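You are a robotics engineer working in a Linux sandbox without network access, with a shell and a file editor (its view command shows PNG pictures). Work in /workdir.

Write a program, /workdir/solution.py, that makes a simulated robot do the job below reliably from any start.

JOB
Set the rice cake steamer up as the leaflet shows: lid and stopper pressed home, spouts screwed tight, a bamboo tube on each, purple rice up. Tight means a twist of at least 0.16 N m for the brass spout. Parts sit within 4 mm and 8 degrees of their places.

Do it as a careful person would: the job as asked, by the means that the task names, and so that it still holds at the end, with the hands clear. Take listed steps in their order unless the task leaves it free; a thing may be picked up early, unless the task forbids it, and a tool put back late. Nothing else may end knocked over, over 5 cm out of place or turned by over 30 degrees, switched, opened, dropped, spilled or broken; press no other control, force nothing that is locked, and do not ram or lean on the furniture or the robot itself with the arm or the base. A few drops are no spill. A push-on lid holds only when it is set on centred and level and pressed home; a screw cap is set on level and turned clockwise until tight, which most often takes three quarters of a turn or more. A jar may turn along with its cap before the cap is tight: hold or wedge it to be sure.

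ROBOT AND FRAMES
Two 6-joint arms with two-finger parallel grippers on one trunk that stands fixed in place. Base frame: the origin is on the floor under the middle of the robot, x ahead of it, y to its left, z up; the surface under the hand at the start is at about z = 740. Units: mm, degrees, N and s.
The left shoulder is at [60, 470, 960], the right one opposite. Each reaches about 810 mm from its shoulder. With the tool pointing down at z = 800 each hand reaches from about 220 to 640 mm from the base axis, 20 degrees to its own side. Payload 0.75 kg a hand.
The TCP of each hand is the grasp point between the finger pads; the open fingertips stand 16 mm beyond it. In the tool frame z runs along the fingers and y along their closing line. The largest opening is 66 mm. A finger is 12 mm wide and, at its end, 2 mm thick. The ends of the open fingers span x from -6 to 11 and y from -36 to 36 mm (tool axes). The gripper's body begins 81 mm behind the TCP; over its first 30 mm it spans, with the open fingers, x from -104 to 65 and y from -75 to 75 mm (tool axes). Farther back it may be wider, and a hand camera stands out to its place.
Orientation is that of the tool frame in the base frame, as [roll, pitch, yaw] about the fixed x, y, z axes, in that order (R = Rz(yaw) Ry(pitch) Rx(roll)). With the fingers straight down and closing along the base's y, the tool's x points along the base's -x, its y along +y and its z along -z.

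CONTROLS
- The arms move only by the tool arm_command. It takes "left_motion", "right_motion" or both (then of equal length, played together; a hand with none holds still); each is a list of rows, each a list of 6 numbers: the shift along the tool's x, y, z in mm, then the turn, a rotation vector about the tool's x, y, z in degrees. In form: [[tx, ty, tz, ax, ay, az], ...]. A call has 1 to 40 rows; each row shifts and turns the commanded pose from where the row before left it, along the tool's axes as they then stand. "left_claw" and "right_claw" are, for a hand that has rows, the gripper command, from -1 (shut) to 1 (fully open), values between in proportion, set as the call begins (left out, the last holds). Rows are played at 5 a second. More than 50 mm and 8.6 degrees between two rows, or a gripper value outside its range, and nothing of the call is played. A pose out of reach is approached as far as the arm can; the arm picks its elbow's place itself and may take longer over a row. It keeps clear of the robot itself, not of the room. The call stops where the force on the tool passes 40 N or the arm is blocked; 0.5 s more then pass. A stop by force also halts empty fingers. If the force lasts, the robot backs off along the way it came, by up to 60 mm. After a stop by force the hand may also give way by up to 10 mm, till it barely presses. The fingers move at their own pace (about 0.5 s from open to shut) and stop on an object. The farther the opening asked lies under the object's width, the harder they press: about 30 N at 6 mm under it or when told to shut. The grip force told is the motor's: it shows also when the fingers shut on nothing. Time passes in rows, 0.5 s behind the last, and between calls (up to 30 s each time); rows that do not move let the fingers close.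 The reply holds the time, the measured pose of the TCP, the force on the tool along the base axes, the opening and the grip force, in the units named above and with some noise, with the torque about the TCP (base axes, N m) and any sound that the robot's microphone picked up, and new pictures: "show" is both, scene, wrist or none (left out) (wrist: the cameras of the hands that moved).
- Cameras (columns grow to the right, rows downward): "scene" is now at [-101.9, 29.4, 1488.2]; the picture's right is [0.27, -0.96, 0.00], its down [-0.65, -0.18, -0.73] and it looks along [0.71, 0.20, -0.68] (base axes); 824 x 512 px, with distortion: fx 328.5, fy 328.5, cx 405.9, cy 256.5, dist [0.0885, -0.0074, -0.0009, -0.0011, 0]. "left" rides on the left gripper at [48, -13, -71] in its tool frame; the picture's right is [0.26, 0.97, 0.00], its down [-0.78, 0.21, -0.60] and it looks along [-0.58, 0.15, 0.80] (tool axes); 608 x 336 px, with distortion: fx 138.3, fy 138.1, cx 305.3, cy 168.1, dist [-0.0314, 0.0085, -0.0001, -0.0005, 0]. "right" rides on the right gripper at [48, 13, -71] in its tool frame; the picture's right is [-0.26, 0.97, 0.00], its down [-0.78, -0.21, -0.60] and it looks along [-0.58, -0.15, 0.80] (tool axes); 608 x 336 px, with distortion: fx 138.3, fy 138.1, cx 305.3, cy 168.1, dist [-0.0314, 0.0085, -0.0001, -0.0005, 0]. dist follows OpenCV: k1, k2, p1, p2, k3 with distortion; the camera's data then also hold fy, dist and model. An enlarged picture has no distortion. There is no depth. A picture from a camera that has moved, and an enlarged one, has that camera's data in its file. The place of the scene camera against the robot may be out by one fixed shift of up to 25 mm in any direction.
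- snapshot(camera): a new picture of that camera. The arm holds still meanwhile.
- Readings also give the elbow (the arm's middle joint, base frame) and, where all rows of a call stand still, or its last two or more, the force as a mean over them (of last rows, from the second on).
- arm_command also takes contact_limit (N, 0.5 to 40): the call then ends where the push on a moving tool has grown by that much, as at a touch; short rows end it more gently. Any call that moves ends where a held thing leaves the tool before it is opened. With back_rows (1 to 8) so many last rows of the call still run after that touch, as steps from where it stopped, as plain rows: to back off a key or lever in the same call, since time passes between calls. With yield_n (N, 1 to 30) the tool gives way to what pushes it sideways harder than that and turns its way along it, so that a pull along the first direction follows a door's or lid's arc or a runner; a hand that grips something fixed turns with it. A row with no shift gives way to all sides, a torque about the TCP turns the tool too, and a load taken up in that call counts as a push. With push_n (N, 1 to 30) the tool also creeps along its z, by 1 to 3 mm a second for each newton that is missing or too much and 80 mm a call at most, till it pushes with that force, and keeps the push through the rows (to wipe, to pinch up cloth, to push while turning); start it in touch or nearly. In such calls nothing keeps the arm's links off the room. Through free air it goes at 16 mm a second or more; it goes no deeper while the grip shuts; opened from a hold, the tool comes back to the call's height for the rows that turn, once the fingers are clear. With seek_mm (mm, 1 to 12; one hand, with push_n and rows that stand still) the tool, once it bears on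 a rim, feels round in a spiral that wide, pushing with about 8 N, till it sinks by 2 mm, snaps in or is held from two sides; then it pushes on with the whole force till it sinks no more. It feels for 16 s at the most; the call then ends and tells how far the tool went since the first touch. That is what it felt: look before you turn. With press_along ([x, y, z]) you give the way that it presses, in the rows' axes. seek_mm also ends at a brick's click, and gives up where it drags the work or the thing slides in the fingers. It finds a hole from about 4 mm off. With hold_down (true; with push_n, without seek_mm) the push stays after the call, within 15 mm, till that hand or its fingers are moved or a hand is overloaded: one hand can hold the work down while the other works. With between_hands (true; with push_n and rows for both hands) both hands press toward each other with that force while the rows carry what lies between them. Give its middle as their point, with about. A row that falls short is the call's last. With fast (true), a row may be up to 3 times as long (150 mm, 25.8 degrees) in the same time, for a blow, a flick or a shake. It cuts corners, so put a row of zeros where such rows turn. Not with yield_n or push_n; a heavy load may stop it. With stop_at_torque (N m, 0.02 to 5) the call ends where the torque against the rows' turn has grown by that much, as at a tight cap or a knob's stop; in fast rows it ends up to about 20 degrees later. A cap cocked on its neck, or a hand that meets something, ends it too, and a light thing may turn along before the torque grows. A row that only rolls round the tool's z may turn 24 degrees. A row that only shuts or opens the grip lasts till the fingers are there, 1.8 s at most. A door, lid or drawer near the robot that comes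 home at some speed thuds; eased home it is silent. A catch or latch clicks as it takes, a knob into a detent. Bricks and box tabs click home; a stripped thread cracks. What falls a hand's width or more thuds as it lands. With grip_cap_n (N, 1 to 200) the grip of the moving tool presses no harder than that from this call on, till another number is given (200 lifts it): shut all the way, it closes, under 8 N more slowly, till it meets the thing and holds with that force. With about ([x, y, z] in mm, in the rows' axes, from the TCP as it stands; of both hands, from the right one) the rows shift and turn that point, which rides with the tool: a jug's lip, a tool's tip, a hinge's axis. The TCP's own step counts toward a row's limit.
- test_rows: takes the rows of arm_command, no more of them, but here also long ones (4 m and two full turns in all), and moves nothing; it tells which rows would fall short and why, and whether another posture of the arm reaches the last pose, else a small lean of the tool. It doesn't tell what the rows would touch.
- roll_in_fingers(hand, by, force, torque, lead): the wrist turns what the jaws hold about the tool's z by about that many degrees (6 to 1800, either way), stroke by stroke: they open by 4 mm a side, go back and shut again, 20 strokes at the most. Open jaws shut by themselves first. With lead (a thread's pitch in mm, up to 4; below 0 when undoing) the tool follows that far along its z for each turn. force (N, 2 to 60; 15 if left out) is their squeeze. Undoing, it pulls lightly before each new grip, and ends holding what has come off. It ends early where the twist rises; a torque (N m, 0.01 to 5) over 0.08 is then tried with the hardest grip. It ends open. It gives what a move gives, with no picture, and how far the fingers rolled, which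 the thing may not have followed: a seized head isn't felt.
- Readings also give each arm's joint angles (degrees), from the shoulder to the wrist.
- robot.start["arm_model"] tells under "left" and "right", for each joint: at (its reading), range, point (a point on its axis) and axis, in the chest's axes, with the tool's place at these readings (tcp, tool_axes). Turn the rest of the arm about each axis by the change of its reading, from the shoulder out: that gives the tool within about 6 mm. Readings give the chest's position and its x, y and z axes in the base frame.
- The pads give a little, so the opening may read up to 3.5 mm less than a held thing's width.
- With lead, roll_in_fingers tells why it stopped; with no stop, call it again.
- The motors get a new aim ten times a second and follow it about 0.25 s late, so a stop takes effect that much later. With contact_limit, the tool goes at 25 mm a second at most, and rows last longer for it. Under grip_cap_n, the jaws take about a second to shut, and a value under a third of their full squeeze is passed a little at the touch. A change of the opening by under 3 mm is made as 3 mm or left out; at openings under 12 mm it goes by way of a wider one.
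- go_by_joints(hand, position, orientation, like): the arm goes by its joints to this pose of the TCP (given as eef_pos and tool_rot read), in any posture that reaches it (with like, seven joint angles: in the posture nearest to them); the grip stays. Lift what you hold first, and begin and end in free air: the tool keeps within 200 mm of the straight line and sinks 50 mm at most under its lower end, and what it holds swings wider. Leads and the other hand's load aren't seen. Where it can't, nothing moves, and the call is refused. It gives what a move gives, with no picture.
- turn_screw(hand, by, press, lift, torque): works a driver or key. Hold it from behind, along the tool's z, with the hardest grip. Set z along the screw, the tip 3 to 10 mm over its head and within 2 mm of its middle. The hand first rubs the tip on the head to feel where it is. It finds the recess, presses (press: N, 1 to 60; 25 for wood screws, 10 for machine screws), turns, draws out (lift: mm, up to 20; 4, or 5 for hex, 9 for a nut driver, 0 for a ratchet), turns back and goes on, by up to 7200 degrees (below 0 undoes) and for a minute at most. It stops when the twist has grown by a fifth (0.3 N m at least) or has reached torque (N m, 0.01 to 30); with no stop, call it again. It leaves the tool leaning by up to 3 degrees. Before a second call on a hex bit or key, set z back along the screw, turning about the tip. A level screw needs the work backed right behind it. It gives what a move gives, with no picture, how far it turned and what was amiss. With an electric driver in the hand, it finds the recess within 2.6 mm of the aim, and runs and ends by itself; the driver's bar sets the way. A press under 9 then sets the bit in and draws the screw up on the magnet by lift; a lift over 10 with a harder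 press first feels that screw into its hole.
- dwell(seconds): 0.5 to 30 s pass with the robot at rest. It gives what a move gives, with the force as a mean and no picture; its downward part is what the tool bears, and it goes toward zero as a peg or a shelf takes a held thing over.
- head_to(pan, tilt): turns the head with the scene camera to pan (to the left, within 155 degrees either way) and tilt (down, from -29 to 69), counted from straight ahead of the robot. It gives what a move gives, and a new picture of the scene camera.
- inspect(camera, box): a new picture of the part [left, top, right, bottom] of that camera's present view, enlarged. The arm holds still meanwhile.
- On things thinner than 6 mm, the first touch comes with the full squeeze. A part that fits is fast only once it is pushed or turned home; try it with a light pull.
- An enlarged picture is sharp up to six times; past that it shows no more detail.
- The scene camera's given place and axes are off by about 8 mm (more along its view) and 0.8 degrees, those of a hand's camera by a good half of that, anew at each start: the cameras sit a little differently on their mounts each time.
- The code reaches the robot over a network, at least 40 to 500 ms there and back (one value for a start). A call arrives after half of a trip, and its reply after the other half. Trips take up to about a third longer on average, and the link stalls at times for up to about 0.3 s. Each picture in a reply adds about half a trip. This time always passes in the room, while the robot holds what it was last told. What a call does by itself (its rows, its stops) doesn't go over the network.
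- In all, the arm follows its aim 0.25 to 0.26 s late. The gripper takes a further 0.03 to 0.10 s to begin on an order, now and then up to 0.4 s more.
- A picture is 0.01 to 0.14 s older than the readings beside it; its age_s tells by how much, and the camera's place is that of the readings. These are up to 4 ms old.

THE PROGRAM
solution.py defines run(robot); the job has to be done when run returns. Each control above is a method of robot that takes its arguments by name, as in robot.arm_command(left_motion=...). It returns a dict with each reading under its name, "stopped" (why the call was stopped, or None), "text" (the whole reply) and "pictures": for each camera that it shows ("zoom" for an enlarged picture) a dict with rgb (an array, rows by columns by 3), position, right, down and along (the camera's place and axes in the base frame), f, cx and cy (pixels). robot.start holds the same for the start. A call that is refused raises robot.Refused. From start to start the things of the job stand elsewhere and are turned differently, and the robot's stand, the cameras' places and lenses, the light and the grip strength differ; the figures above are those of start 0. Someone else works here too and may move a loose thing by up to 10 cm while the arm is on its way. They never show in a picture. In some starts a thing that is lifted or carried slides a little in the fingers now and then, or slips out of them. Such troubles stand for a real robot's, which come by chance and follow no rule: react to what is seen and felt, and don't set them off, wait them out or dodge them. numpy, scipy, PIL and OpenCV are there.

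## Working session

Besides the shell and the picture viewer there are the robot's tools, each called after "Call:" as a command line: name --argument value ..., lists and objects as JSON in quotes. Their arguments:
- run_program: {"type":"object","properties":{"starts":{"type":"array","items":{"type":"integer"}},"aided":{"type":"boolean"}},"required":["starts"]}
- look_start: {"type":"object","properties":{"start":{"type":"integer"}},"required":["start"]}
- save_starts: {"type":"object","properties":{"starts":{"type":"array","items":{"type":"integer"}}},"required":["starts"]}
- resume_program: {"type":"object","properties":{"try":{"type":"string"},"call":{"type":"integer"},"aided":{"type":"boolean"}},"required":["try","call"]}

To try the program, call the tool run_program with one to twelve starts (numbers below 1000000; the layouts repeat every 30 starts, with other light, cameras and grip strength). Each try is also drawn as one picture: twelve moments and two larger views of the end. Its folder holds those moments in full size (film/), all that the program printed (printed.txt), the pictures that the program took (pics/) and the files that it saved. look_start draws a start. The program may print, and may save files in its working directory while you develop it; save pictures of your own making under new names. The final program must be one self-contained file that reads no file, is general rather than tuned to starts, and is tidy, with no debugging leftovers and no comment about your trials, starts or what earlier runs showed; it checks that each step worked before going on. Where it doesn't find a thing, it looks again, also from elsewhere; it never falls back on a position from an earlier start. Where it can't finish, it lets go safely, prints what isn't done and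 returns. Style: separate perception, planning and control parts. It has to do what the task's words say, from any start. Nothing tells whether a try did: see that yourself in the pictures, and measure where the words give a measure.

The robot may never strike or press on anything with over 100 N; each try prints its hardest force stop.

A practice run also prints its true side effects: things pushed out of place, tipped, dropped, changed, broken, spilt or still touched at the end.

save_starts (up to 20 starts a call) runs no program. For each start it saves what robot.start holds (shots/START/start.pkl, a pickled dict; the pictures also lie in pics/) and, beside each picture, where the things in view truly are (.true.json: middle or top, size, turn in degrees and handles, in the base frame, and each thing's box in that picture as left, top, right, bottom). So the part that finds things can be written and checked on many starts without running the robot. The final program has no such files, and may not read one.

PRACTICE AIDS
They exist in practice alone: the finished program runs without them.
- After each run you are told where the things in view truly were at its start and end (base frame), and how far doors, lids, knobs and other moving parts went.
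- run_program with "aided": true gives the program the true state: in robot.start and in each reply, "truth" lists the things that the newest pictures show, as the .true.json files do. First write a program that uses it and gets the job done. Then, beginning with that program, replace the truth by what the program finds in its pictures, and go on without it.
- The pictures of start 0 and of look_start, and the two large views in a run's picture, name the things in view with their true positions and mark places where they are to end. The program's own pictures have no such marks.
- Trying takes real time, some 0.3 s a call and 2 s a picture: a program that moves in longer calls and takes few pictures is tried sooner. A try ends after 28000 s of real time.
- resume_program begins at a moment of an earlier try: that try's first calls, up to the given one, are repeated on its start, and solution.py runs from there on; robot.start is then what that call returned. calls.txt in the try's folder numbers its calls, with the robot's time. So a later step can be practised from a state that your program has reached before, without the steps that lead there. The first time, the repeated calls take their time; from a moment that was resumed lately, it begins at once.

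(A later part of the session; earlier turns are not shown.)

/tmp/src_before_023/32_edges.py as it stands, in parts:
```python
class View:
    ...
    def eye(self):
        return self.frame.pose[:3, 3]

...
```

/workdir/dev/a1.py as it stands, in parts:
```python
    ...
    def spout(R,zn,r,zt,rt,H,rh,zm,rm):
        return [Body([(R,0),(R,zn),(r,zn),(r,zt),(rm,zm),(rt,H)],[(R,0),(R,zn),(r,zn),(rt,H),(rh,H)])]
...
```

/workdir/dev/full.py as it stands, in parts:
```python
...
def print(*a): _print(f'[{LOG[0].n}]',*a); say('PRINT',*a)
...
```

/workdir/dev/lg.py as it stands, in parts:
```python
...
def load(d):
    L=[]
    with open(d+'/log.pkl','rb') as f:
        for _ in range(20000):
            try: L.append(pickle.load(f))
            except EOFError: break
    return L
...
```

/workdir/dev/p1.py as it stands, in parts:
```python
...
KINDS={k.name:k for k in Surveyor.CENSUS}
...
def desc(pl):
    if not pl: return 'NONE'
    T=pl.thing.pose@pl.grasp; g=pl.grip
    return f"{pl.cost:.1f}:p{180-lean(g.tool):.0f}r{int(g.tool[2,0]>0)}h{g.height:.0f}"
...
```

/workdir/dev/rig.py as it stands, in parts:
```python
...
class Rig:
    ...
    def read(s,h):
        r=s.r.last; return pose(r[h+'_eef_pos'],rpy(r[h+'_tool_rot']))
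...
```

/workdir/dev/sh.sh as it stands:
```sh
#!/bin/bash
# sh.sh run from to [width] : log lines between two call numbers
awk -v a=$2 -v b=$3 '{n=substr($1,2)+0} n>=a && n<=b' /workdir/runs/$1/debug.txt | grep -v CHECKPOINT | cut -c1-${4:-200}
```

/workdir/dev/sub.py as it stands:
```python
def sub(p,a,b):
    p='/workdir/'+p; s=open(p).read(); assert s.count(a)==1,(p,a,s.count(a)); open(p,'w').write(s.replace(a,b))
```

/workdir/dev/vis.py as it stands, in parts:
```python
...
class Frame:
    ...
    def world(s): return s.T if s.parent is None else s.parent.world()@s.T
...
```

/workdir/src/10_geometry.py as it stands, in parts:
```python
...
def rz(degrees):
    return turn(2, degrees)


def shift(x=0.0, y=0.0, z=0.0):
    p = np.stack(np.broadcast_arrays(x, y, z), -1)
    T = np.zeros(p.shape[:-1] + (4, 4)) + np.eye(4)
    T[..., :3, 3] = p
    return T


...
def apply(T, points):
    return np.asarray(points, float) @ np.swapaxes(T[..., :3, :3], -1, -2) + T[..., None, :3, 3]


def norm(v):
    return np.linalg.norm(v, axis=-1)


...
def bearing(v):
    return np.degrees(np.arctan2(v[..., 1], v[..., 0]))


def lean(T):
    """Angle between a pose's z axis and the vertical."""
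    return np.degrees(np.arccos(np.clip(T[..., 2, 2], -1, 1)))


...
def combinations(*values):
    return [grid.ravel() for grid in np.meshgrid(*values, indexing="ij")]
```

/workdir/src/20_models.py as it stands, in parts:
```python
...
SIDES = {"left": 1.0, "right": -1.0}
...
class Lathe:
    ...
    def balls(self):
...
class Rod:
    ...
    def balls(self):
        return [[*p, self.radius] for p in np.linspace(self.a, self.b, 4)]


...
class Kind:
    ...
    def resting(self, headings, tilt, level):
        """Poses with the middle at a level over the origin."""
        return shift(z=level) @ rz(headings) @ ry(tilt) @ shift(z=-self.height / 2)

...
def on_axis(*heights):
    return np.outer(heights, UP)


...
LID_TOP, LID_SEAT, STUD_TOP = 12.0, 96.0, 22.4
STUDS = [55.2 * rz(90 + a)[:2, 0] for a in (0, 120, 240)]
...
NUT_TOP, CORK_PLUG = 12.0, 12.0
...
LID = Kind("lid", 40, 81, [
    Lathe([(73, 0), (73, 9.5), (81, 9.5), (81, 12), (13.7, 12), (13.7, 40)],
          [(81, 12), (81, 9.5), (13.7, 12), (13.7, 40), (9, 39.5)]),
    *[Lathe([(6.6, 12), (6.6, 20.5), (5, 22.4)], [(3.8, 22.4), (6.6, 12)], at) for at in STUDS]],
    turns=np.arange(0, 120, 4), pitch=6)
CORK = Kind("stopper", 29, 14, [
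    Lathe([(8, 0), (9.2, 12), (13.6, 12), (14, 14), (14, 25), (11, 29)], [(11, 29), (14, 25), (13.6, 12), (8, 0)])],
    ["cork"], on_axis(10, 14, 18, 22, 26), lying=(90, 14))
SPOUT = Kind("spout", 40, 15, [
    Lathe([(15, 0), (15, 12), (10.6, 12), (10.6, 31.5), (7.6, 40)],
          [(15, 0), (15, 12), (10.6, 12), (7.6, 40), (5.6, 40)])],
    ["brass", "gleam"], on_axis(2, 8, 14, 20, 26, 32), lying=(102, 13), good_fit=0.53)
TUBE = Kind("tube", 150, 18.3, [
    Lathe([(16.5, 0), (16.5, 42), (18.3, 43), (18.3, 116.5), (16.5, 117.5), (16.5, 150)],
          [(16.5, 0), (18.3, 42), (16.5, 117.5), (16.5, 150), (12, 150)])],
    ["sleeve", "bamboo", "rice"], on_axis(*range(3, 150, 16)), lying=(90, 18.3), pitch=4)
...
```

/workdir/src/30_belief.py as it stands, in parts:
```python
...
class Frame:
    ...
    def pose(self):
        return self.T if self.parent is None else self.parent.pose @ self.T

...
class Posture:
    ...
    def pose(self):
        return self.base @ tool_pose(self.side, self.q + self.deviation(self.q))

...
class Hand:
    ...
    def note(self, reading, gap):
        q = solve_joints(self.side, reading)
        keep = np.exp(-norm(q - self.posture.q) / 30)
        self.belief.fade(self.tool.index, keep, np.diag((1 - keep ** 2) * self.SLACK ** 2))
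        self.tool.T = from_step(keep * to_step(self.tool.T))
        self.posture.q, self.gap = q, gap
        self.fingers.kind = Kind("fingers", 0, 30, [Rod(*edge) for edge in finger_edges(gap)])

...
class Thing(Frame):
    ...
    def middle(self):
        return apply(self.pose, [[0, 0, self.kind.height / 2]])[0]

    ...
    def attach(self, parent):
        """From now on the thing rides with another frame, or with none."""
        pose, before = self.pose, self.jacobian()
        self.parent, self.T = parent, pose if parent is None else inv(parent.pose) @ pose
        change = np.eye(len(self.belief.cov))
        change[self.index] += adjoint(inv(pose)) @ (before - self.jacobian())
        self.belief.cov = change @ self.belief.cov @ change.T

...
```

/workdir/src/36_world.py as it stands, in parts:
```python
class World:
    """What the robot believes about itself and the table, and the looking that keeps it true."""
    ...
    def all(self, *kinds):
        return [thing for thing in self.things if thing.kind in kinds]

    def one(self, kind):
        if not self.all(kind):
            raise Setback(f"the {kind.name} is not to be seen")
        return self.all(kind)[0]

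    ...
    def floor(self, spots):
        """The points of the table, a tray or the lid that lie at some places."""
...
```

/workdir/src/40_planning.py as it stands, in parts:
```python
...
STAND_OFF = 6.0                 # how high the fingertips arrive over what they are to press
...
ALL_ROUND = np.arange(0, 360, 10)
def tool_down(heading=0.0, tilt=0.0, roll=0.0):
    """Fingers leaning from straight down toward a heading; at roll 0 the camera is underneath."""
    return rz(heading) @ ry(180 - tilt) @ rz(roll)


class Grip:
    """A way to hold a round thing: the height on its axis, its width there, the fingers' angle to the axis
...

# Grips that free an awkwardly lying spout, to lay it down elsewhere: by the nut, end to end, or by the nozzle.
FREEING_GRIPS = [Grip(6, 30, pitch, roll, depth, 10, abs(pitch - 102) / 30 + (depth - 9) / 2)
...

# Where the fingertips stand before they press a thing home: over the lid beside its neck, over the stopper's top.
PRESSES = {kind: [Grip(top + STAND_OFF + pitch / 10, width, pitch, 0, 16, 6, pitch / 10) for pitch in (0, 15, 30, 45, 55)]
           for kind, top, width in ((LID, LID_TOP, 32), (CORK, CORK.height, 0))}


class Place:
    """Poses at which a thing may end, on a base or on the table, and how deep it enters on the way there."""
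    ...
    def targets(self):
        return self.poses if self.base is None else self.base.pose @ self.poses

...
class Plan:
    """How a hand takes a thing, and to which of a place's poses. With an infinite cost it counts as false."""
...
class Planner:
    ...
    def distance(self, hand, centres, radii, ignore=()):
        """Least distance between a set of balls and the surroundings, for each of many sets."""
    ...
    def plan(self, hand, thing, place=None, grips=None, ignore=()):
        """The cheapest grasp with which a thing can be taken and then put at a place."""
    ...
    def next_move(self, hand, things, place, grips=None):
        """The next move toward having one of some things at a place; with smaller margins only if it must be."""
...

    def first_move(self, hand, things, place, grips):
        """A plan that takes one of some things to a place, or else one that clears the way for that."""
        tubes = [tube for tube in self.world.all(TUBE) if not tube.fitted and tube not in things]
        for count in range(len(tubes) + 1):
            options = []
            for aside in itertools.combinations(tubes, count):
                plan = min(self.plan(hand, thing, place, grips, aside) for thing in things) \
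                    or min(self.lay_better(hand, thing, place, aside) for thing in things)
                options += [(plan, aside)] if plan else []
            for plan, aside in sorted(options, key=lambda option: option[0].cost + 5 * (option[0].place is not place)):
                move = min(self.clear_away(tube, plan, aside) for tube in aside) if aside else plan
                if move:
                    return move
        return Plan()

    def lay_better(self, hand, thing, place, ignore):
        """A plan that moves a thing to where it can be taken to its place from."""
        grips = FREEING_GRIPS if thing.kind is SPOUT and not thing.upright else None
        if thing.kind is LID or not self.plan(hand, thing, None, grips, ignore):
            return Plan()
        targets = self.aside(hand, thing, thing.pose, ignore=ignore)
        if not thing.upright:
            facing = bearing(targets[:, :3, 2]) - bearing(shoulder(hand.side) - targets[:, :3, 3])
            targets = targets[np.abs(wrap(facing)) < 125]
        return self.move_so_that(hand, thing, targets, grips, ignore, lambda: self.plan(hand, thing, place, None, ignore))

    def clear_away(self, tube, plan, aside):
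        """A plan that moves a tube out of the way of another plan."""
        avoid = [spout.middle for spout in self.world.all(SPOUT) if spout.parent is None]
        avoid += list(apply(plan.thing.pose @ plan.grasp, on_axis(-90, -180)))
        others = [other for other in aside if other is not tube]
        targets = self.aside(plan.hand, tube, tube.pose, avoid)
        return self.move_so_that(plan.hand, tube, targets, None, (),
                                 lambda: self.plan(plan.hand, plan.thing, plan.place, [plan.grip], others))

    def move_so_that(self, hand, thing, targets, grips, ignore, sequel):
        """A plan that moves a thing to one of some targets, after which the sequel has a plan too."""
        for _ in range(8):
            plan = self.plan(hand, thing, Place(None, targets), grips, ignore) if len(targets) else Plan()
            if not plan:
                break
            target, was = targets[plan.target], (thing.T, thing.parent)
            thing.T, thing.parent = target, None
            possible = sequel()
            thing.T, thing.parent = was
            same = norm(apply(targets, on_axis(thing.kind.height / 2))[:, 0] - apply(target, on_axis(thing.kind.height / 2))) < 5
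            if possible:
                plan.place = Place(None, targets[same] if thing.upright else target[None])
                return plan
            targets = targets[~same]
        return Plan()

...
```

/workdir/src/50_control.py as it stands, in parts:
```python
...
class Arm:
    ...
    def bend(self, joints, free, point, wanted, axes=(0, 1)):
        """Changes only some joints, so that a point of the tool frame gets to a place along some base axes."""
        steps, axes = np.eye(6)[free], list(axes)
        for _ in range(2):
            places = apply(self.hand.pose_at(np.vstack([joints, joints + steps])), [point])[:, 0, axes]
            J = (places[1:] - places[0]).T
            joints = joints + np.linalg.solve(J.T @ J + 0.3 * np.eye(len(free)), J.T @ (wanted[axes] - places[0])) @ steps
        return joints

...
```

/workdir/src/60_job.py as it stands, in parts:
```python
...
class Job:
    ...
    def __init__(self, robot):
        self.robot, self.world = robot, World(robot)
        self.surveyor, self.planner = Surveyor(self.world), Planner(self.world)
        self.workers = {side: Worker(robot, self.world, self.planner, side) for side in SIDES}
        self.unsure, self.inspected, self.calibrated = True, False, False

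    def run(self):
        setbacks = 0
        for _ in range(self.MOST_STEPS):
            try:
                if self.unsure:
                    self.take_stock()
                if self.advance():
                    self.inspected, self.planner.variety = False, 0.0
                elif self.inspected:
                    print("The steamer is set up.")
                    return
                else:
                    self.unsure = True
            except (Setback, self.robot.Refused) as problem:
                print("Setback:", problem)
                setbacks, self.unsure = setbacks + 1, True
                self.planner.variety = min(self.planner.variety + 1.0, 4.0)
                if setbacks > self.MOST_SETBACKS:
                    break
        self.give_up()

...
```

View /workdir/viz/m.png

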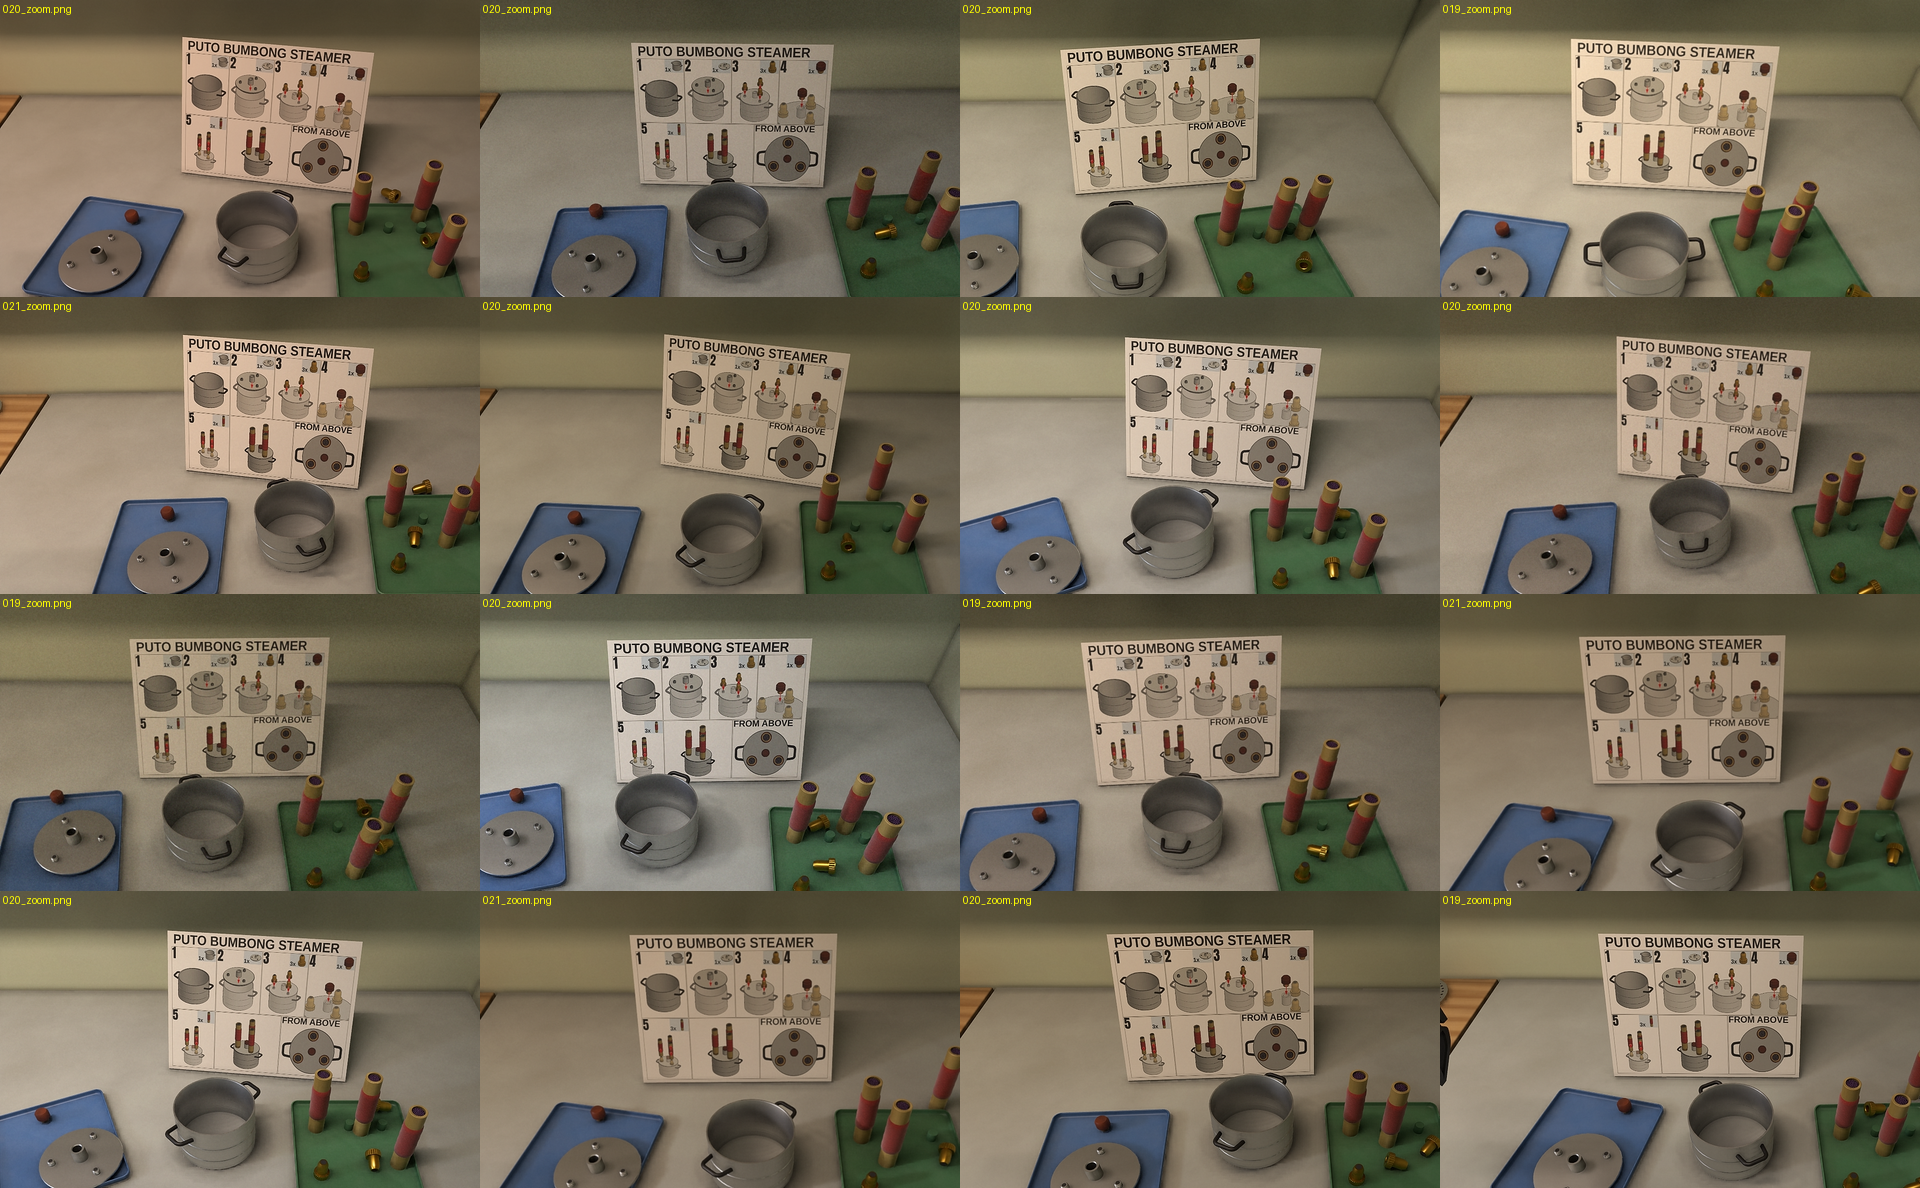

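```bash
cd /workdir && for d in runs/02[2-8]_*; do [ -f $d/debug.txt ] && awk -v d=$(basename $d) '/TAKE/{t=$4" "$5; n=$1} /PRINT Setback/{print d, "after TAKE", n, t, "->", $1, substr($0, index($0,"Setback")+9, 90)}' $d/debug.txt; done | cut -c1-190
```

```text
023_start32 after TAKE [216 right spout -> [227 no free path for the right arm
023_start32 after TAKE [508 right tube -> [542 the tube does not go in
023_start34 after TAKE [27 left lid -> [62 the lid did not snap home
023_start34 after TAKE [432 left stopper -> [469 the stopper did not snap home
023_start34 after TAKE [476 left stopper -> [510 the stopper did not snap home
023_start34 after TAKE [517 left stopper -> [551 the stopper did not snap home
023_start34 after TAKE [558 left stopper -> [591 the stopper did not snap home
023_start34 after TAKE [598 left stopper -> [635 the stopper did not snap home
023_start37 after TAKE [446 right tube -> [480 the tube does not go in
023_start37 after TAKE [501 right tube -> [515 no free path for the right arm
023_start37 after TAKE [501 right tube -> [522 no free path for the right arm
023_start37 after TAKE [501 right tube -> [529 no free path for the right arm
023_start37 after TAKE [501 right tube -> [536 no free path for the right arm
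023_start41 after TAKE [295 left spout -> [306 the left arm was stopped: stopped in row 9 (left hand): the held thing left the tool; the 
023_start42 after TAKE [179 right spout -> [179 no free path for the right arm
023_start42 after TAKE [184 right spout -> [184 no free path for the right arm
023_start42 after TAKE [189 right spout -> [189 no free path for the right arm
023_start42 after TAKE [194 right spout -> [194 no free path for the right arm
023_start42 after TAKE [199 right spout -> [199 no free path for the right arm
023_start42 after TAKE [224 right spout -> [232 no free path for the right arm
023_start44 after TAKE [492 right tube -> [506 no free path for the right arm
023_start44 after TAKE [492 right tube -> [509 no free path for the right arm
023_start44 after TAKE [492 right tube -> [512 no free path for the right arm
023_start44 after TAKE [492 right tube -> [515 no free path for the right arm
023_start44 after TAKE [492 right tube -> [518 no free path for the right arm
023_start44 after TAKE [492 right tube -> [521 no free path for the right arm
023_start44 after TAKE [492 right tube -> [524 no free path for the right arm
023_start45 after TAKE [27 left lid -> [36 the left arm was stopped: stopped in row 8 (left hand): the held thing left the tool; the 
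023_start45 after TAKE [342 left spout -> [351 the spout is not as it was in the fingers
023_start45 after TAKE [444 left stopper -> [482 the stopper did not snap home
023_start45 after TAKE [489 left stopper -> [519 the stopper did not snap home
023_start45 after TAKE [558 right tube -> [568 no free path for the right arm
023_start45 after TAKE [558 right tube -> [575 no free path for the right arm
023_start48 after TAKE [110 left spout -> [120 the fingers closed to 20 mm on the spout
023_start48 after TAKE [128 left spout -> [136 the fingers closed to 20 mm on the spout
023_start48 after TAKE [144 left spout -> [152 the fingers closed to 20 mm on the spout
023_start48 after TAKE [160 left spout -> [168 the fingers closed to 20 mm on the spout
023_start48 after TAKE [176 left spout -> [185 the fingers closed to 20 mm on the spout
023_start48 after TAKE [193 left spout -> [203 the fingers closed to 20 mm on the spout
025_start34 after TAKE [87 right spout -> [92 the spout is not where it was
025_start34 after TAKE [98 right spout -> [127 the spout is not where it was
025_start42 after TAKE [126 left spout -> [287 out of the left arm's reach
025_start42 after TAKE [336 left spout -> [339 the spout is not where it was
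025_start44 after TAKE [96 right spout -> [101 the spout is not where it was
025_start48 after TAKE [77 left lid -> [85 the left arm was stopped: stopped in row 28 (left hand): the held thing left the tool; the
025_start48 after TAKE [134 left spout -> [142 the fingers closed to 20 mm on the spout
025_start48 after TAKE [150 left spout -> [158 the fingers closed to 20 mm on the spout
025_start48 after TAKE [166 left spout -> [178 the fingers closed to 20 mm on the spout
025_start48 after TAKE [186 left spout -> [201 the fingers closed to 20 mm on the spout
025_start48 after TAKE [209 left spout -> [218 the fingers closed to 20 mm on the spout
026_start38 after TAKE [110 left spout -> [121 the left arm was stopped: stopped in row 4 (left hand): the held thing left the tool; the 
026_start38 after TAKE [347 right spout -> [360 the right arm was stopped: stopped in row 25 (right hand): the held thing left the tool; t
026_start48 after TAKE [226 right spout -> [239 the right arm was stopped: stopped in row 12 (right hand): the held thing left the tool; t
026_start48 after TAKE [247 right spout -> [266 the spout is not where it was
027_start30 after TAKE [332 right spout -> [348 the fingers closed to 0 mm on the spout
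027_start30 after TAKE [356 right spout -> [363 the spout is not where it was
027_start30 after TAKE [369 right spout -> [373 the spout is not where it was
027_start30 after TAKE [379 right spout -> [385 the spout is not where it was
027_start30 after TAKE [391 right spout -> [395 the spout is not where it was
027_start30 after TAKE [401 right spout -> [407 the spout is not where it was
027_start36 after TAKE [343 right spout -> [353 the spout cannot be placed as it is held
027_start46 after TAKE [543 right tube -> [585 there is no way to take the tube
027_start46 after TAKE [543 right tube -> [590 there is no way to take the tube
027_start46 after TAKE [543 right tube -> [595 there is no way to take the tube
027_start46 after TAKE [543 right tube -> [600 there is no way to take the tube
027_start46 after TAKE [543 right tube -> [605 there is no way to take the tube
027_start46 after TAKE [543 right tube -> [610 there is no way to take the tube
028_start30 after TAKE [227 left spout -> [237 the spout is not as it was in the fingers
028_start30 after TAKE [256 right spout -> [266 the right arm was stopped: stopped in row 8 (right hand): the held thing left the tool; th
```

```bash
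cd /workdir && dev/sh.sh 028_start30 228 285 260 | grep -v "match" | cut -c1-330; ls viz/found*; grep -E "STOCK" runs/028_*/debug.txt | grep -n "?" | head
```

```text
[228 513s]  follow l [452.8 137.4 977.5] err [-1.4  0.1  1. ] [-0.  -0.  -0.3] F [ 1.1 -1.   0.4] T [0.1  0.05 0.02] gap 40.5 0.0
[229 513s]    vs spout true [432.0, 50.0, 869.0] y-87 t0 err [-0.5  8.5  0.6] lean 0.3 y95
[230 517s]  follow l [435.1  57.1 921.5] err [1.3 0.6 1. ] [ 0.  -0.1 -0.1] F [-1.6  2.2 -1.2] T [-0.05 -0.04 -0.01] gap 40.5 0.0
[231 517s]    vs spout true [432.0, 50.0, 869.0] y-87 t0 err [-0.6  8.8  0.7] lean 0.4 y95
[232 521s]  follow l [432.9  56.9 894.2] err [-0.8  0.2 -1.4] [ 0.   0.1 -0. ] F [ 0.  -0.2  0.5] T [ 0.    0.01 -0.02] gap 40.5 0.0
[233 521s]    vs spout true [432.0, 50.0, 869.0] y-87 t0 err [-0.6  8.9  0.7] lean 0.4 y95
[234 524s]  follow l [434.4  56.9 869.9] err [ 1.   0.1 -0.7] [ 0.3 -0.   0.2] F [ 1.2 -2.3  0.3] T [0.02 0.06 0.01] gap 40.5 0.0
[234 524s] SQUEEZE spout [ 3.5 -0.8 10.3]
[235 526s] TOOK gap 28.6
[236 528s]  follow l [435.1  56.6 903.8] err [ 0.3 -0.2 -6. ] [ 0.3  0.4 -0. ] F [ 4.1 -5.9 -0.4] T [0.05 0.02 0.03] gap 19.7 33.7
[237 528s] HOLD False gap 19.7 [ 4.4 -0.  22.5] axis [ 0.01 -0.   -1.  ]
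[237 528s]    vs spout true [433.0, 50.0, 889.0] y-91 t1 err [-1.3  9.8  2.7] lean 0.6 y94
[237 528s] PRINT Setback: the spout is not as it was in the fingers
[239 533s]  follow l [435.5  56.6 948.7] err [0.  0.3 4.3] [-0.3 -0.3  0. ] F [-2.8  2.4 -1.1] T [-0.07 -0.03 -0.01] gap 19.7 32.7
[240 537s]  follow l [ 291.1  390.6 1059.6] err [ 1.2  0.5 -0.3] [0.1 0.1 0.2] F [ 1.8 -0.4 -0.2] T [0.02 0.06 0.  ] gap 19.7 33.3
[244 538s] STOCK blu[492,409,746]l0 gre[490,-196,750]l0 boi[417,107,793]l0 lid[417,108,858]l0F lea[719,2,871]l0 tub[550,-125,820]l0 tub[453,-283,820]l0 tub[542,-220,819]l0 spo[287,392,1047]l0 spo[402,161,870]l0F spo[605,-273,757]l101 sto[568,457,759]l0
[244 538s] STEP real 773 blu[492,409,746]l0 gre[490,-196,750]l0 boi[417,107,793]l0 lid[417,108,858]l0F lea[719,2,871]l0 tub[550,-125,820]l0 tub[453,-283,820]l0 tub[542,-220,819]l0 spo[287,392,1047]l0 spo[402,161,870]l0F spo[605,-273,757]l101 sto[568,457,759]l0
[245 548s]  follow l [469.2 445.6 797.7] err [-0.4  0.8 -0.7] [-0.1  0.1 -0. ] F [-1.1 -0.2 -2.3] T [-0.05 -0.06  0.04] gap 19.7 33.3
[245 548s] BROUGHT [-0.5  0.7 21.3] lean 0.6 q [ -4.  28. 105.  -1.  48.   1.]
[246 548s] HOLD False gap 19.7 [ 3.8  0.  24. ] axis [-0.01 -0.   -1.  ]
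[246 548s]    vs spout true [471.0, 436.0, 784.0] y-49 t1 err [-5.7  9.8 -0.2] lean 1.3 y134
[247 550s]  follow l [468.5 445.1 798.9] err [-0.2  0.3 -1.1] [ 0.   0.4 -0.1] F [-0.2 -0.5 -0.9] T [0.   0.07 0.  ] gap 19.7 33.0
[252 556s] DIP err [-0.2 -0.7  0.9] F [ 1.   0.6 -1.2]
[252 556s] LOWERED to -1 [-0.2 -0.7 -0.1] F [ 1.   0.6 -1.2]
[254 560s]  follow l [470.9 446.5 828.4] err [1.7 1.6 0.3] [ 0.1 -0.2  0.2] F [-0.3 -0.3 -0.3] T [-0.03 -0.06  0.03] gap 40.8 0.1
[255 560s]    vs spout true [471.0, 435.0, 764.0] y-49 t0 err [-5.6 10.  -0.9] lean 0.8 y135
[256 565s]  follow l [ 290.9  448.7 1061.2] err [ 0.9 -1.3  1.2] [ 0.1 -0.2 -0.2] F [0.7 0.3 0. ] T [-0.01  0.07 -0.03] gap 40.8 0.1
[256 565s] TAKE right spout [ 605.4  -272.85  756.72] cost 5.4 pitch 85 roll 0 h 6 aux True
[257 573s]  follow r [ 555.9 -313.6  892.7] err [-1.  -0.9  2.4] [-0.  0. -0.] F [-2.4 -1.1  0.4] T [ 0.01 -0.02  0.  ] gap 39.8 0.1
[258 573s]    vs spout true [604.0, -282.0, 757.0] y-92 t102 err [ 2.1  8.6 -1.1] lean 99.6 y88
[259 576s]  follow r [ 596.5 -276.7  815.5] err [ 0.7 -0.   1.9] [-0.  -0.2 -0.1] F [ 2.8  0.5 -0.3] T [-0.02  0.1   0.01] gap 39.8 0.0
[260 576s]    vs spout true [604.0, -282.0, 757.0] y-92 t102 err [ 1.2  8.6 -0.5] lean 100.4 y89
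[261 580s]  follow r [ 598.9 -271.3  791. ] err [-0.5 -0.1  0.6] [0.1 0.1 0.1] F [ 0.1  0.1 -0.6] T [ 0.04 -0.08  0.  ] gap 39.8 0.1
[262 580s]    vs spout true [604.0, -282.0, 757.0] y-92 t102 err [ 1.   8.8 -0.3] lean 100.6 y89
[263 584s]  follow r [ 605.2 -265.2  766.9] err [ 1.5 -0.5 -0.1] [ 0.1 -0.  -0.3] F [ 2.6  0.6 -0.7] T [-0.01  0.07  0.  ] gap 39.8 0.2
[264 585s]  follow r [ 604.1 -265.3  765.9] err [ 0.4 -0.6 -1.1] [ 0.1 -0.  -0.1] F [2.6 0.3 0.1] T [-0.03  0.13  0.03] gap 39.8 0.1
[264 585s] SQUEEZE spout [ 3.8 -0.2  8.1]
[265 586s] TOOK gap 29.2
[266 588s]    reply: stopped in row 8 (right hand): the held thing left the tool; the commanded pose is now the measured one
[266 588s]  follow r [ 604.5 -267.7  804.3] err [ 0.4 -1.8 -2. ] [-0.4 -0.  -0.1] F [-0.5 -0.5 -2.8] T [ 0.04 -0.13 -0.01] gap 0.0 25.7
[266 588s] PRINT Setback: the right arm was stopped: stopped in row 8 (right hand): the held thing left the tool; the commanded pose is now the measured one
[270 594s]  follow r [ 593.7 -281.7  845.5] err [-1.5 -1.5 -6.2] [-0.2  0.6 -0.1] F [ 0.2 -0.7 -0.5] T [ 0.   -0.1  -0.02] gap 40.1 0.1
[272 600s]  follow r [ 291.1 -451.4 1060.2] err [ 1.1 -1.3  0.2] [ 0.1 -0.4 -0.2] F [0.1 0.  0.4] T [-0.03  0.05  0.02] gap 40.1 0.1
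[276 615s]  follow r [ 531.9 -350.5  986.9] err [ 0.1  0.4 -0. ] [ 0.3 -0.1  0. ] F [ 1.4  0.3 -0.3] T [-0.01 -0.03  0.04] gap 40.1 0.1
[277 615s] STOCK blu[492,409,746]l0 gre[487,-196,750]l0 boi[417,107,793]l0 lid[418,108,858]l0F lea[718,2,871]l1 tub[548,-126,820]l0 tub[450,-283,820]l0 tub[538,-221,819]l0 spo[469,446,764]l1 spo[402,161,870]l0F spo[576,-272,757]l103 sto[568,457,759]l0
[277 615s] STEP real 864 blu[492,409,746]l0 gre[487,-196,750]l0 boi[417,107,793]l0 lid[418,108,858]l0F lea[718,2,871]l1 tub[548,-126,820]l0 tub[450,-283,820]l0 tub[538,-221,819]l0 spo[469,446,764]l1 spo[402,161,870]l0F spo[576,-272,757]l103 sto[568,457,759]l0
[278 623s]  follow r [ 288.7 -450.9 1060.6] err [-1.3 -0.7  0.5] [-0.2  0.1 -0.1] F [-0.9 -0.7 -0.9] T [ 0.02 -0.01 -0.03] gap 40.1 0.1
[278 623s] TAKE left spout [468.91 446.33 763.52] cost 3.2 pitch 0 roll 0 h 10 aux False
[279 626s]  follow l [442.4 440.3 906.2] err [ 3.  -2.1  1.8] [ 0.2 -0.1 -0.1] F [ 1.6 -0.8  0.1] T [-0.03  0.09  0.06] gap 40.8 0.1
[280 626s]    vs spout true [471.0, 435.0, 764.0] y-49 t0 err [-3.8 11.   0.3] lean 0.7 y135
[281 629s]  follow l [470.6 445.3 815.6] err [0.4 0.6 0.5] [-0.  -0.3 -0. ] F [ 0.6  0.  -0.3] T [-0.01  0.04  0.03] gap 40.8 0.1
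[282 629s]    vs spout true [471.0, 435.0, 764.0] y-49 t0 err [-4.1 11.   0.3] lean 0.7 y135
[283 633s]  follow l [469.4 443.6 790. ] err [-0.4 -1.1 -0.2] [ 0.  -0.1 -0.1] F [-0.7  0.1 -1. ] T [-0.02 -0.1   0.01] gap 40.8 0.0
[284 633s]    vs spout true [471.0, 435.0, 764.0] y-49 t0 err [-4.1 11.   0.1] lean 0.8 y135
[285 636s]  follow l [470.5 445.5 765.4] err [0.9 0.9 0.4] [0.  0.  0.1] F [-1.3 -0.6  0.3] T [-0.03 -0.06  0.03] gap 40.8 0.0
[285 636s] SQUEEZE spout [ 3.4 -1.  11.3]
viz/found125.pkl
viz/found157.pkl
viz/found188.pkl
viz/found222.pkl
viz/found253.pkl
viz/found284.pkl
viz/found31.pkl
viz/found315.pkl
viz/found347.pkl
viz/found378.pkl
viz/found62.pkl
viz/found94.pkl
```

```bash
cd /workdir && cat > /tmp/ed.py <<'E'
exec(open('/workdir/dev/sub.py').read())
sub('src/40_planning.py','''PRESSES = {kind: [Grip(top + STAND_OFF + pitch / 10, width, pitch, 0, 16, 6, pitch / 10) for pitch in (0, 15, 30, 45, 55)]
''','''PRESSES = {kind: [Grip(top + STAND_OFF + pitch / 10, width, pitch, 0, 16, 6, pitch / 10)
                  for pitch in (0, 15, 30, 45, 55)]
''')
sub('src/40_planning.py','''        return self.move_so_that(hand, thing, targets, grips, ignore, lambda: self.plan(hand, thing, place, None, ignore))
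''','''        return self.move_so_that(hand, thing, targets, grips, ignore,
                                 lambda: self.plan(hand, thing, place, None, ignore))
''')
sub('src/40_planning.py','''            same = norm(apply(targets, on_axis(thing.kind.height / 2))[:, 0] - apply(target, on_axis(thing.kind.height / 2))) < 5
''','''            middles = apply(targets, on_axis(thing.kind.height / 2))[:, 0]
            same = norm(middles - middles[plan.target]) < 5
''')
sub('src/50_control.py','''            J = (places[1:] - places[0]).T
            joints = joints + np.linalg.solve(J.T @ J + 0.3 * np.eye(len(free)), J.T @ (wanted[axes] - places[0])) @ steps
''','''            J, error = (places[1:] - places[0]).T, wanted[axes] - places[0]
            joints = joints + np.linalg.solve(J.T @ J + 0.3 * np.eye(len(free)), J.T @ error) @ steps
''')
sub('src/60_job.py','''        self.robot, self.world = robot, World(robot)
''','''        self.world, self.troubles = World(robot), (Setback, robot.Refused, ValueError)
''')
s=open('src/60_job.py').read().replace('except (Setback, self.robot.Refused) as problem','except self.troubles as problem'); open('src/60_job.py','w').write(s)
E
python3 /tmp/ed.py; grep -n "self.robot" src/60_job.py
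cat > dev/p3.py <<'E'
# offline: a thing lying anywhere; p3.py RUN ck kind seeds...
exec(open('/workdir/dev/p1.py').read().split("if __name__")[0])
run,ck,kn=sys.argv[1:4]; kind=KINDS[kn]
for seed in sys.argv[4:]:
    with open(f'/workdir/runs/{run}/ck_job_{ck}.pkl','rb') as f: job=_U(f).load()
    w,p=job.world,job.planner; rng=np.random.default_rng(int(seed)); lid=w.one(LID); t0=time.process_time()
    for s,h in w.hands.items(): h.note(shift(290,450*SIDES[s],1060)@tool_down(),66)
    t=[t for t in w.all(kind) if not t.fitted][0]; t.lost=True; home=t.middle
    for _ in range(500):
        xy=home[:2]+rng.normal(0,70,2) if int(seed)%2 else lid.middle[:2]+rng.normal(0,110,2)
        T=shift(*w.floor(xy[None])[0])@kind.resting(rng.uniform(0,360),*kind.lying); b=kind.balls(); c=apply(T,b[:,:3])
        ok=all((o.distance(c)-b[:,3]).min()>-1 for o in w.things) and xy[0]>310
        if ok: t.T=T; t.lost=False; break
    out=[f'{t.middle.round()} {bearing(t.pose[:3,2]):.0f}']
    if kind is CORK: place=Place(lid, shift(z=LID.height - CORK_PLUG) @ rz(ALL_ROUND), CORK_PLUG); sides=('left','right')
    elif kind is TUBE:
        k=[s for s in STUDS if not any(norm(o.middle[:2]-apply(lid.pose,[[*s,0]])[0,:2])<10 for o in w.all(TUBE))][0]
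        place=Place(lid,shift(*k,24)@rz(ALL_ROUND),28); sides=('right','left')
    else:
        gaps = rz([30, 150, 270]) @ shift(52, 0, LID_TOP); place=Place(lid,(gaps[:,None]@rz(ALL_ROUND)).reshape(-1,4,4)); sides=('right','left')
    done=False
    for side in sides:
        for _ in range(6):
            pl=p.next_move(w.hands[side],[t],place)
            if not pl: break
            if pl.place is place: out.append(side[0]+' '+desc(pl)); done=True; break
            m=pl.thing; was=m.middle; m.T=pl.place.targets[0]; out.append(f"{side[0]} MOVE({m.kind.name[:2]} {desc(pl)} {was[0]:.0f},{was[1]:.0f}>{m.middle[0]:.0f},{m.middle[1]:.0f} l{lean(m.pose):.0f})")
        if done: break
    print(seed,'ok  ' if done else 'FAIL',' '.join(out),'%.0fs'%(time.process_time()-t0),flush=True)
E
grep STEP runs/028_start65/debug.txt | cut -c1-400 | tail -7
```

```text
[370 764s] STEP real 1019 blu[475,360,745]l1 gre[534,-252,749]l1 boi[418,93,794]l0 lid[418,93,859]l0F lea[723,68,870]l0 tub[642,-261,819]l0 tub[522,-345,820]l0 tub[591,-181,820]l0 spo[374,67,871]l3 spo[370,121,872]l0F spo[466,120,872]l0F sto[541,326,759]l1
[469 967s] STEP real 1259 blu[475,360,745]l1 gre[534,-252,749]l1 boi[417,95,794]l0 lid[417,95,859]l0F lea[723,68,870]l0 tub[642,-261,819]l0 tub[522,-345,820]l0 tub[591,-181,820]l0 spo[416,40,871]l0F spo[370,124,872]l0F spo[466,122,872]l0F sto[540,326,759]l1
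[514 1047s] STEP real 1352 blu[475,360,745]l1 gre[534,-252,749]l1 boi[416,94,794]l0 lid[417,94,859]l0F lea[723,68,870]l0 tub[643,-261,819]l0 tub[522,-345,820]l0 tub[591,-181,820]l0 spo[416,39,871]l0F spo[370,123,871]l0F spo[466,121,871]l0F sto[417,95,882]l0F
[553 1112s] STEP real 1434 blu[475,359,745]l1 gre[533,-252,749]l1 boi[416,95,794]l0 lid[416,95,859]l0F lea[723,68,870]l0 tub[641,-261,820]l0 tub[464,121,939]l0 tub[590,-181,820]l0 spo[415,40,871]l0F spo[369,124,871]l0F spo[465,121,871]l0F sto[416,95,881]l0F
[586 1168s] STEP real 1514 blu[474,360,745]l1 gre[533,-252,749]l1 boi[415,95,794]l0 lid[416,95,859]l0F lea[723,68,870]l0 tub[641,-261,820]l0 tub[464,122,939]l0F tub[369,124,939]l1 spo[415,40,871]l0F spo[369,124,871]l0F spo[465,122,871]l0F sto[416,95,881]l1F
[621 1226s] STEP real 1594 blu[474,360,745]l1 gre[534,-252,749]l1 boi[415,95,794]l0 lid[416,95,859]l0F lea[723,69,870]l0 tub[414,40,939]l0 tub[464,122,939]l0F tub[368,124,939]l0F spo[415,40,871]l0F spo[369,124,871]l0F spo[464,122,871]l0F sto[416,96,881]l1F
[628 1237s] STEP real 1613 blu[474,364,745]l1 gre[530,-252,749]l1 boi[415,95,794]l0 lid[416,96,859]l0F lea[726,68,870]l0 tub[414,40,939]l0F tub[464,122,939]l0F tub[368,124,939]l0F spo[415,40,871]l1F spo[369,124,871]l0F spo[465,122,871]l0F sto[416,96,882]l1F
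```

```bash
cd /workdir && (timeout 560 python3 dev/p3.py 028_start65 514 tube 1 2 3 4 5 6 7 8 9 10 > /tmp/a.txt 2>&1 &  timeout 560 python3 dev/p3.py 028_start65 469 stopper 1 2 3 4 5 6 7 8 9 10 > /tmp/b.txt 2>&1; wait); cat /tmp/a.txt /tmp/b.txt
```

```text
1 ok   [ 551. -198.  762.] 152 r 3.6:p55r0h100 0s
2 ok   [524.  69. 758.] 78 l 5.7:p55r0h134 1s
3 FAIL [ 785. -440.  758.] -72 2s
4 ok   [345.  75. 869.] -9 r 8.1:p100r0h100 8s
5 FAIL [ 757. -242.  758.] 84 1s
6 ok   [533. 290. 762.] 133 l 3.8:p85r1h100 1s
7 ok   [ 557. -256.  762.] -93 r MOVE(tu 1.6:p55r1h100 522,-345>435,-275 l0) r 3.0:p55r0h100 6s
8 ok   [312. 193. 758.] 39 l 4.6:p40r1h100 7s
9 FAIL [639. -85. 758.] -6 1s
10 FAIL [510. 189. 758.] 153 18s
1 ok   [564. 384. 758.] 52 l 8.2:p60r0h22 0s
2 ok   [381. 180. 754.] 99 l 7.9:p45r1h22 0s
3 FAIL [683. 147. 754.] -72 1s
4 ok   [346.  76. 865.] -9 l 10.7:p75r1h22 0s
5 ok   [570. 406. 758.] 138 l 7.2:p45r1h22 0s
6 ok   [533. 291. 758.] 133 l 7.9:p45r1h22 0s
7 ok   [540. 347. 758.] -81 l 7.7:p60r0h22 0s
8 ok   [ 379. -159.  754.] 141 l 8.9:p45r1h22 0s
9 ok   [484. 343. 758.] -143 l 7.2:p45r1h22 0s
10 ok   [447.  68. 865.] 49 l 9.2:p60r0h22 10s
```

```bash
cd /workdir && cat > /tmp/ed.py <<'E'
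exec(open('/workdir/dev/sub.py').read())
s=open('src/40_planning.py').read()
a=s.index('# Grips that free an awkwardly'); b=s.index('# Where the fingertips stand')
s=s[:a]+'''# Grips that free an awkwardly lying thing, to lay it down elsewhere; a spout by its nut, end to end, or by its nozzle.
FREEING_GRIPS = {
    SPOUT: [*(Grip(6, 30, pitch, roll, depth, 10, abs(pitch - 102) / 30 + (depth - 9) / 2)
              for depth in (9, 11.5) for pitch in (102, 85, 120, 135, 68) for roll in (0, 180)),
            *(Grip(20, 40, pitch, roll, depth, 11, 2 + (depth - 9) / 2 + (pitch - 90) / 10)
              for depth in (9, 12) for pitch in (90, 97) for roll in (90, -90)),
            *(Grip(25, 21.2, pitch, roll, 9, 10, 1) for pitch in (102, 85, 120) for roll in (0, 180))],
    CORK: [Grip(19, 28, pitch, roll, 9, 11, abs(pitch - 90) / 30)
           for pitch in (90, 65, 115, 45, 135) for roll in (0, 180)],
    TUBE: [Grip(height, 36.6, pitch, roll, 8, 12, abs(pitch - 90) / 30 + abs(height - 78) / 25)
           for height in (78, 53, 106) for pitch in (90, 65, 115, 45, 135) for roll in (0, 180)]}

'''+s[b:]
open('src/40_planning.py','w').write(s)
sub('src/40_planning.py','''        grips = FREEING_GRIPS if thing.kind is SPOUT and not thing.upright else None
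''','''        grips = None if thing.upright else FREEING_GRIPS.get(thing.kind)
''')
E
python3 /tmp/ed.py;  (timeout 560 python3 dev/p3.py 028_start65 514 tube 3 5 9 10 11 12 13 14 15 16 17 18 > /tmp/a.txt 2>&1 &  timeout 560 python3 dev/p3.py 028_start65 370 spout 2 4 6 8 10 12 14 16 18 20 22 24 26 28 30 32 > /tmp/b.txt 2>&1; wait); cat /tmp/a.txt /tmp/b.txt
```

```text
3 FAIL [ 785. -440.  758.] -72 4s
5 FAIL [ 757. -242.  758.] 84 3s
9 FAIL [639. -85. 758.] -6 r MOVE(tu 1.7:p55r1h100 522,-345>435,-245 l0) r MOVE(tu 1.6:p55r1h100 435,-245>435,-245 l0) r MOVE(tu 1.6:p55r1h100 435,-245>435,-245 l0) r MOVE(tu 1.6:p55r1h100 435,-245>435,-245 l0) r MOVE(tu 1.6:p55r1h100 435,-245>435,-245 l0) r MOVE(tu 1.6:p55r1h100 435,-245>435,-245 l0) 74s
10 ok   [510. 189. 758.] 153 l MOVE(tu 4.6:p90r1h78 510,189>510,355 l90) l 3.7:p85r1h100 3s
11 FAIL [ 709. -355.  758.] 111 r MOVE(tu 1.7:p55r1h100 522,-345>435,-215 l0) r MOVE(tu 1.7:p55r1h100 435,-215>435,-215 l0) r MOVE(tu 1.7:p55r1h100 435,-215>435,-215 l0) r MOVE(tu 1.7:p55r1h100 435,-215>435,-215 l0) r MOVE(tu 1.7:p55r1h100 435,-215>435,-215 l0) r MOVE(tu 1.7:p55r1h100 435,-215>435,-215 l0) 120s
12 ok   [348. -51. 758.] -37 r 4.1:p55r0h100 1s
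13 FAIL [ 770. -477.  758.] -68 5s
14 ok   [493. -13. 758.] -107 r 4.3:p55r1h100 1s
15 FAIL [ 789. -210.  758.] -21 1s
16 ok   [477.  54. 869.] 67 r MOVE(tu 1.7:p55r1h100 522,-345>435,-245 l0) r MOVE(tu 1.6:p55r1h100 435,-245>435,-245 l0) r MOVE(tu 1.6:p55r1h100 435,-245>435,-245 l0) r MOVE(tu 1.6:p55r1h100 435,-245>435,-245 l0) r MOVE(tu 1.6:p55r1h100 435,-245>435,-245 l0) r MOVE(tu 1.6:p55r1h100 435,-245>435,-245 l0) l MOVE(tu 2.1:p90r1h78 477,54>510,355 l90) l 3.6:p85r1h100 91s
17 FAIL [ 768. -278.  758.] -122 r MOVE(tu 1.5:p55r1h100 522,-345>435,-260 l0) r MOVE(tu 1.4:p55r1h100 435,-260>435,-260 l0) r MOVE(tu 1.4:p55r1h100 435,-260>435,-260 l0) r MOVE(tu 1.4:p55r1h100 435,-260>435,-260 l0) r MOVE(tu 1.4:p55r1h100 435,-260>435,-260 l0) r MOVE(tu 1.4:p55r1h100 435,-260>435,-260 l0) 66s
18 ok   [377. 157. 869.] 171 r 5.4:p55r0h134 7s
2 FAIL [ 669. -272. 1702.] -127 5s
4 FAIL [ 587. -377. 1592.] 75 4s
6 FAIL [ 935. -230. 1594.] 72 4s
8 FAIL [ 468. -317. 1592.] 80 22s
10 FAIL [ 699. -264. 1702.] -12 3s
12 FAIL [ 808. -168. 1590.] 8 3s
14 FAIL [ 652. -345. 1591.] -168 3s
16 FAIL [ 736. -134. 1591.] -27 3s
18 FAIL [ 577. -245. 1592.] 41 3s
20 FAIL [ 804. -126. 1590.] -17 3s
22 FAIL [ 910. -384. 1590.] 17 3s
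24 FAIL [ 814. -336. 1590.] 146 3s
26 FAIL [ 677. -234. 1702.] 139 3s
28 FAIL [ 595. -288. 1591.] 131 3s
30 FAIL [ 865. -336. 1590.] -27 3s
32 FAIL [ 829. -272. 1590.] 75 3s
```

```bash
cd /workdir && cat > /tmp/ed.py <<'E'
exec(open('/workdir/dev/sub.py').read())
s=open('src/40_planning.py').read()
a=s.index('    def first_move'); b=s.index('    def lay_better')
s=s[:a]+'''    def first_move(self, hand, things, place, grips):
        """A plan that takes one of some things toward a place, or else one that clears the way for that."""
        def toward(candidates, ignore):
            return min(self.plan(hand, thing, place, grips, ignore) for thing in candidates) \\
                or min(self.lay_better(hand, thing, place, ignore) for thing in candidates)

        tubes = [tube for tube in self.world.all(TUBE) if not tube.fitted and tube not in things]
        for count in range(len(tubes) + 1):
            options = [(plan, aside) for aside in itertools.combinations(tubes, count)
                       if (plan := toward(things, aside))]
            for plan, aside in sorted(options, key=lambda option: option[0].cost + 5 * (option[0].place is not place)):
                moves = [self.clear_away(tube, plan, lambda: toward([plan.thing], set(aside) - {tube}))
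                         for tube in aside]
                if move := min(moves, default=plan):
                    return move
        return Plan()

'''+s[b:]
a=s.index('    def clear_away'); b=s.index('    def move_so_that')
s=s[:a]+'''    def clear_away(self, tube, plan, sequel):
        """A plan that moves a tube out of the way of another plan."""
        avoid = [spout.middle for spout in self.world.all(SPOUT) if spout.parent is None]
        avoid += [*apply(plan.thing.pose @ plan.grasp, on_axis(-90, -180)), plan.place.targets[plan.target, :3, 3]]
        return self.move_so_that(plan.hand, tube, self.aside(plan.hand, tube, tube.pose, avoid), None, (), sequel)

'''+s[b:]
open('src/40_planning.py','w').write(s)
sub('dev/p3.py','t.lost=True; home','t.lost=True; t.attach(None); home')
E
python3 /tmp/ed.py;  (timeout 560 python3 dev/p3.py 028_start65 514 tube 9 11 16 17 19 20 21 22 > /tmp/a.txt 2>&1 &  timeout 560 python3 dev/p3.py 028_start65 370 spout 2 4 6 8 10 12 14 16 18 20 22 24 26 28 30 32 > /tmp/b.txt 2>&1; wait); cat /tmp/a.txt /tmp/b.txt
```

```text
Traceback (most recent call last):
  File "/workdir/dev/p3.py", line 24, in <module>
    pl=p.next_move(w.hands[side],[t],place)
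  File "<string>", line 179, in next_move
  File "<string>", line 196, in first_move
  File "<string>", line 217, in clear_away
IndexError: index 1 is out of bounds for axis 0 with size 1
2 ok   [439.  35. 864.] -67 r 4.8:p35r0h25 1s
4 ok   [491. -88. 753.] 136 r 7.0:p80r1h25 1s
6 ok   [534. 288. 757.] 133 l MOVE(sp 1.7:p102r1h6 534,288>480,430 l102) l 6.0:p80r1h25 7s
8 ok   [ 379. -162.  753.] 141 r 5.1:p65r0h25 2s
10 ok   [447.  65. 864.] 49 r MOVE(sp 4.3:p135r0h6 447,65>480,-170 l102) r 5.6:p80r0h25 5s
12 ok   [417. 208. 753.] 68 l 4.8:p65r1h25 3s
14 ok   [495. -15. 753.] -107 r 5.1:p65r1h25 1s
16 ok   [353. 162. 753.] 34 l MOVE(sp 10.1:p97r0h20 353,162>525,430 l102) l 4.3:p80r1h25 13s
18 ok   [370. -32. 753.] 101 r MOVE(sp 3.2:p120r1h6 370,-32>450,-290 l102) r 5.0:p65r0h25 4s
20 ok   [378. 225. 753.] 44 l 7.8:p80r0h25 2s
22 ok   [655. 191. 753.] 78 l MOVE(sp 6.3:p102r0h6 655,191>480,430 l102) l 4.0:p80r1h25 4s
24 ok   [567. 130. 753.] -153 l MOVE(sp 4.9:p102r1h6 567,130>525,430 l102) l 3.9:p80r1h25 5s
26 ok   [410.  61. 864.] -160 r MOVE(sp 8.1:p97r0h20 410,61>450,-245 l102) r 6.7:p80r1h25 4s
28 ok   [417. -37. 753.] -168 r 5.2:p50r1h25 1s
30 ok   [591. 174. 753.] 33 l 8.9:p95r0h25 2s
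32 ok   [518. 175. 753.] 136 l MOVE(sp 4.8:p102r1h6 518,175>525,430 l102) l 4.2:p80r1h25 7s
```

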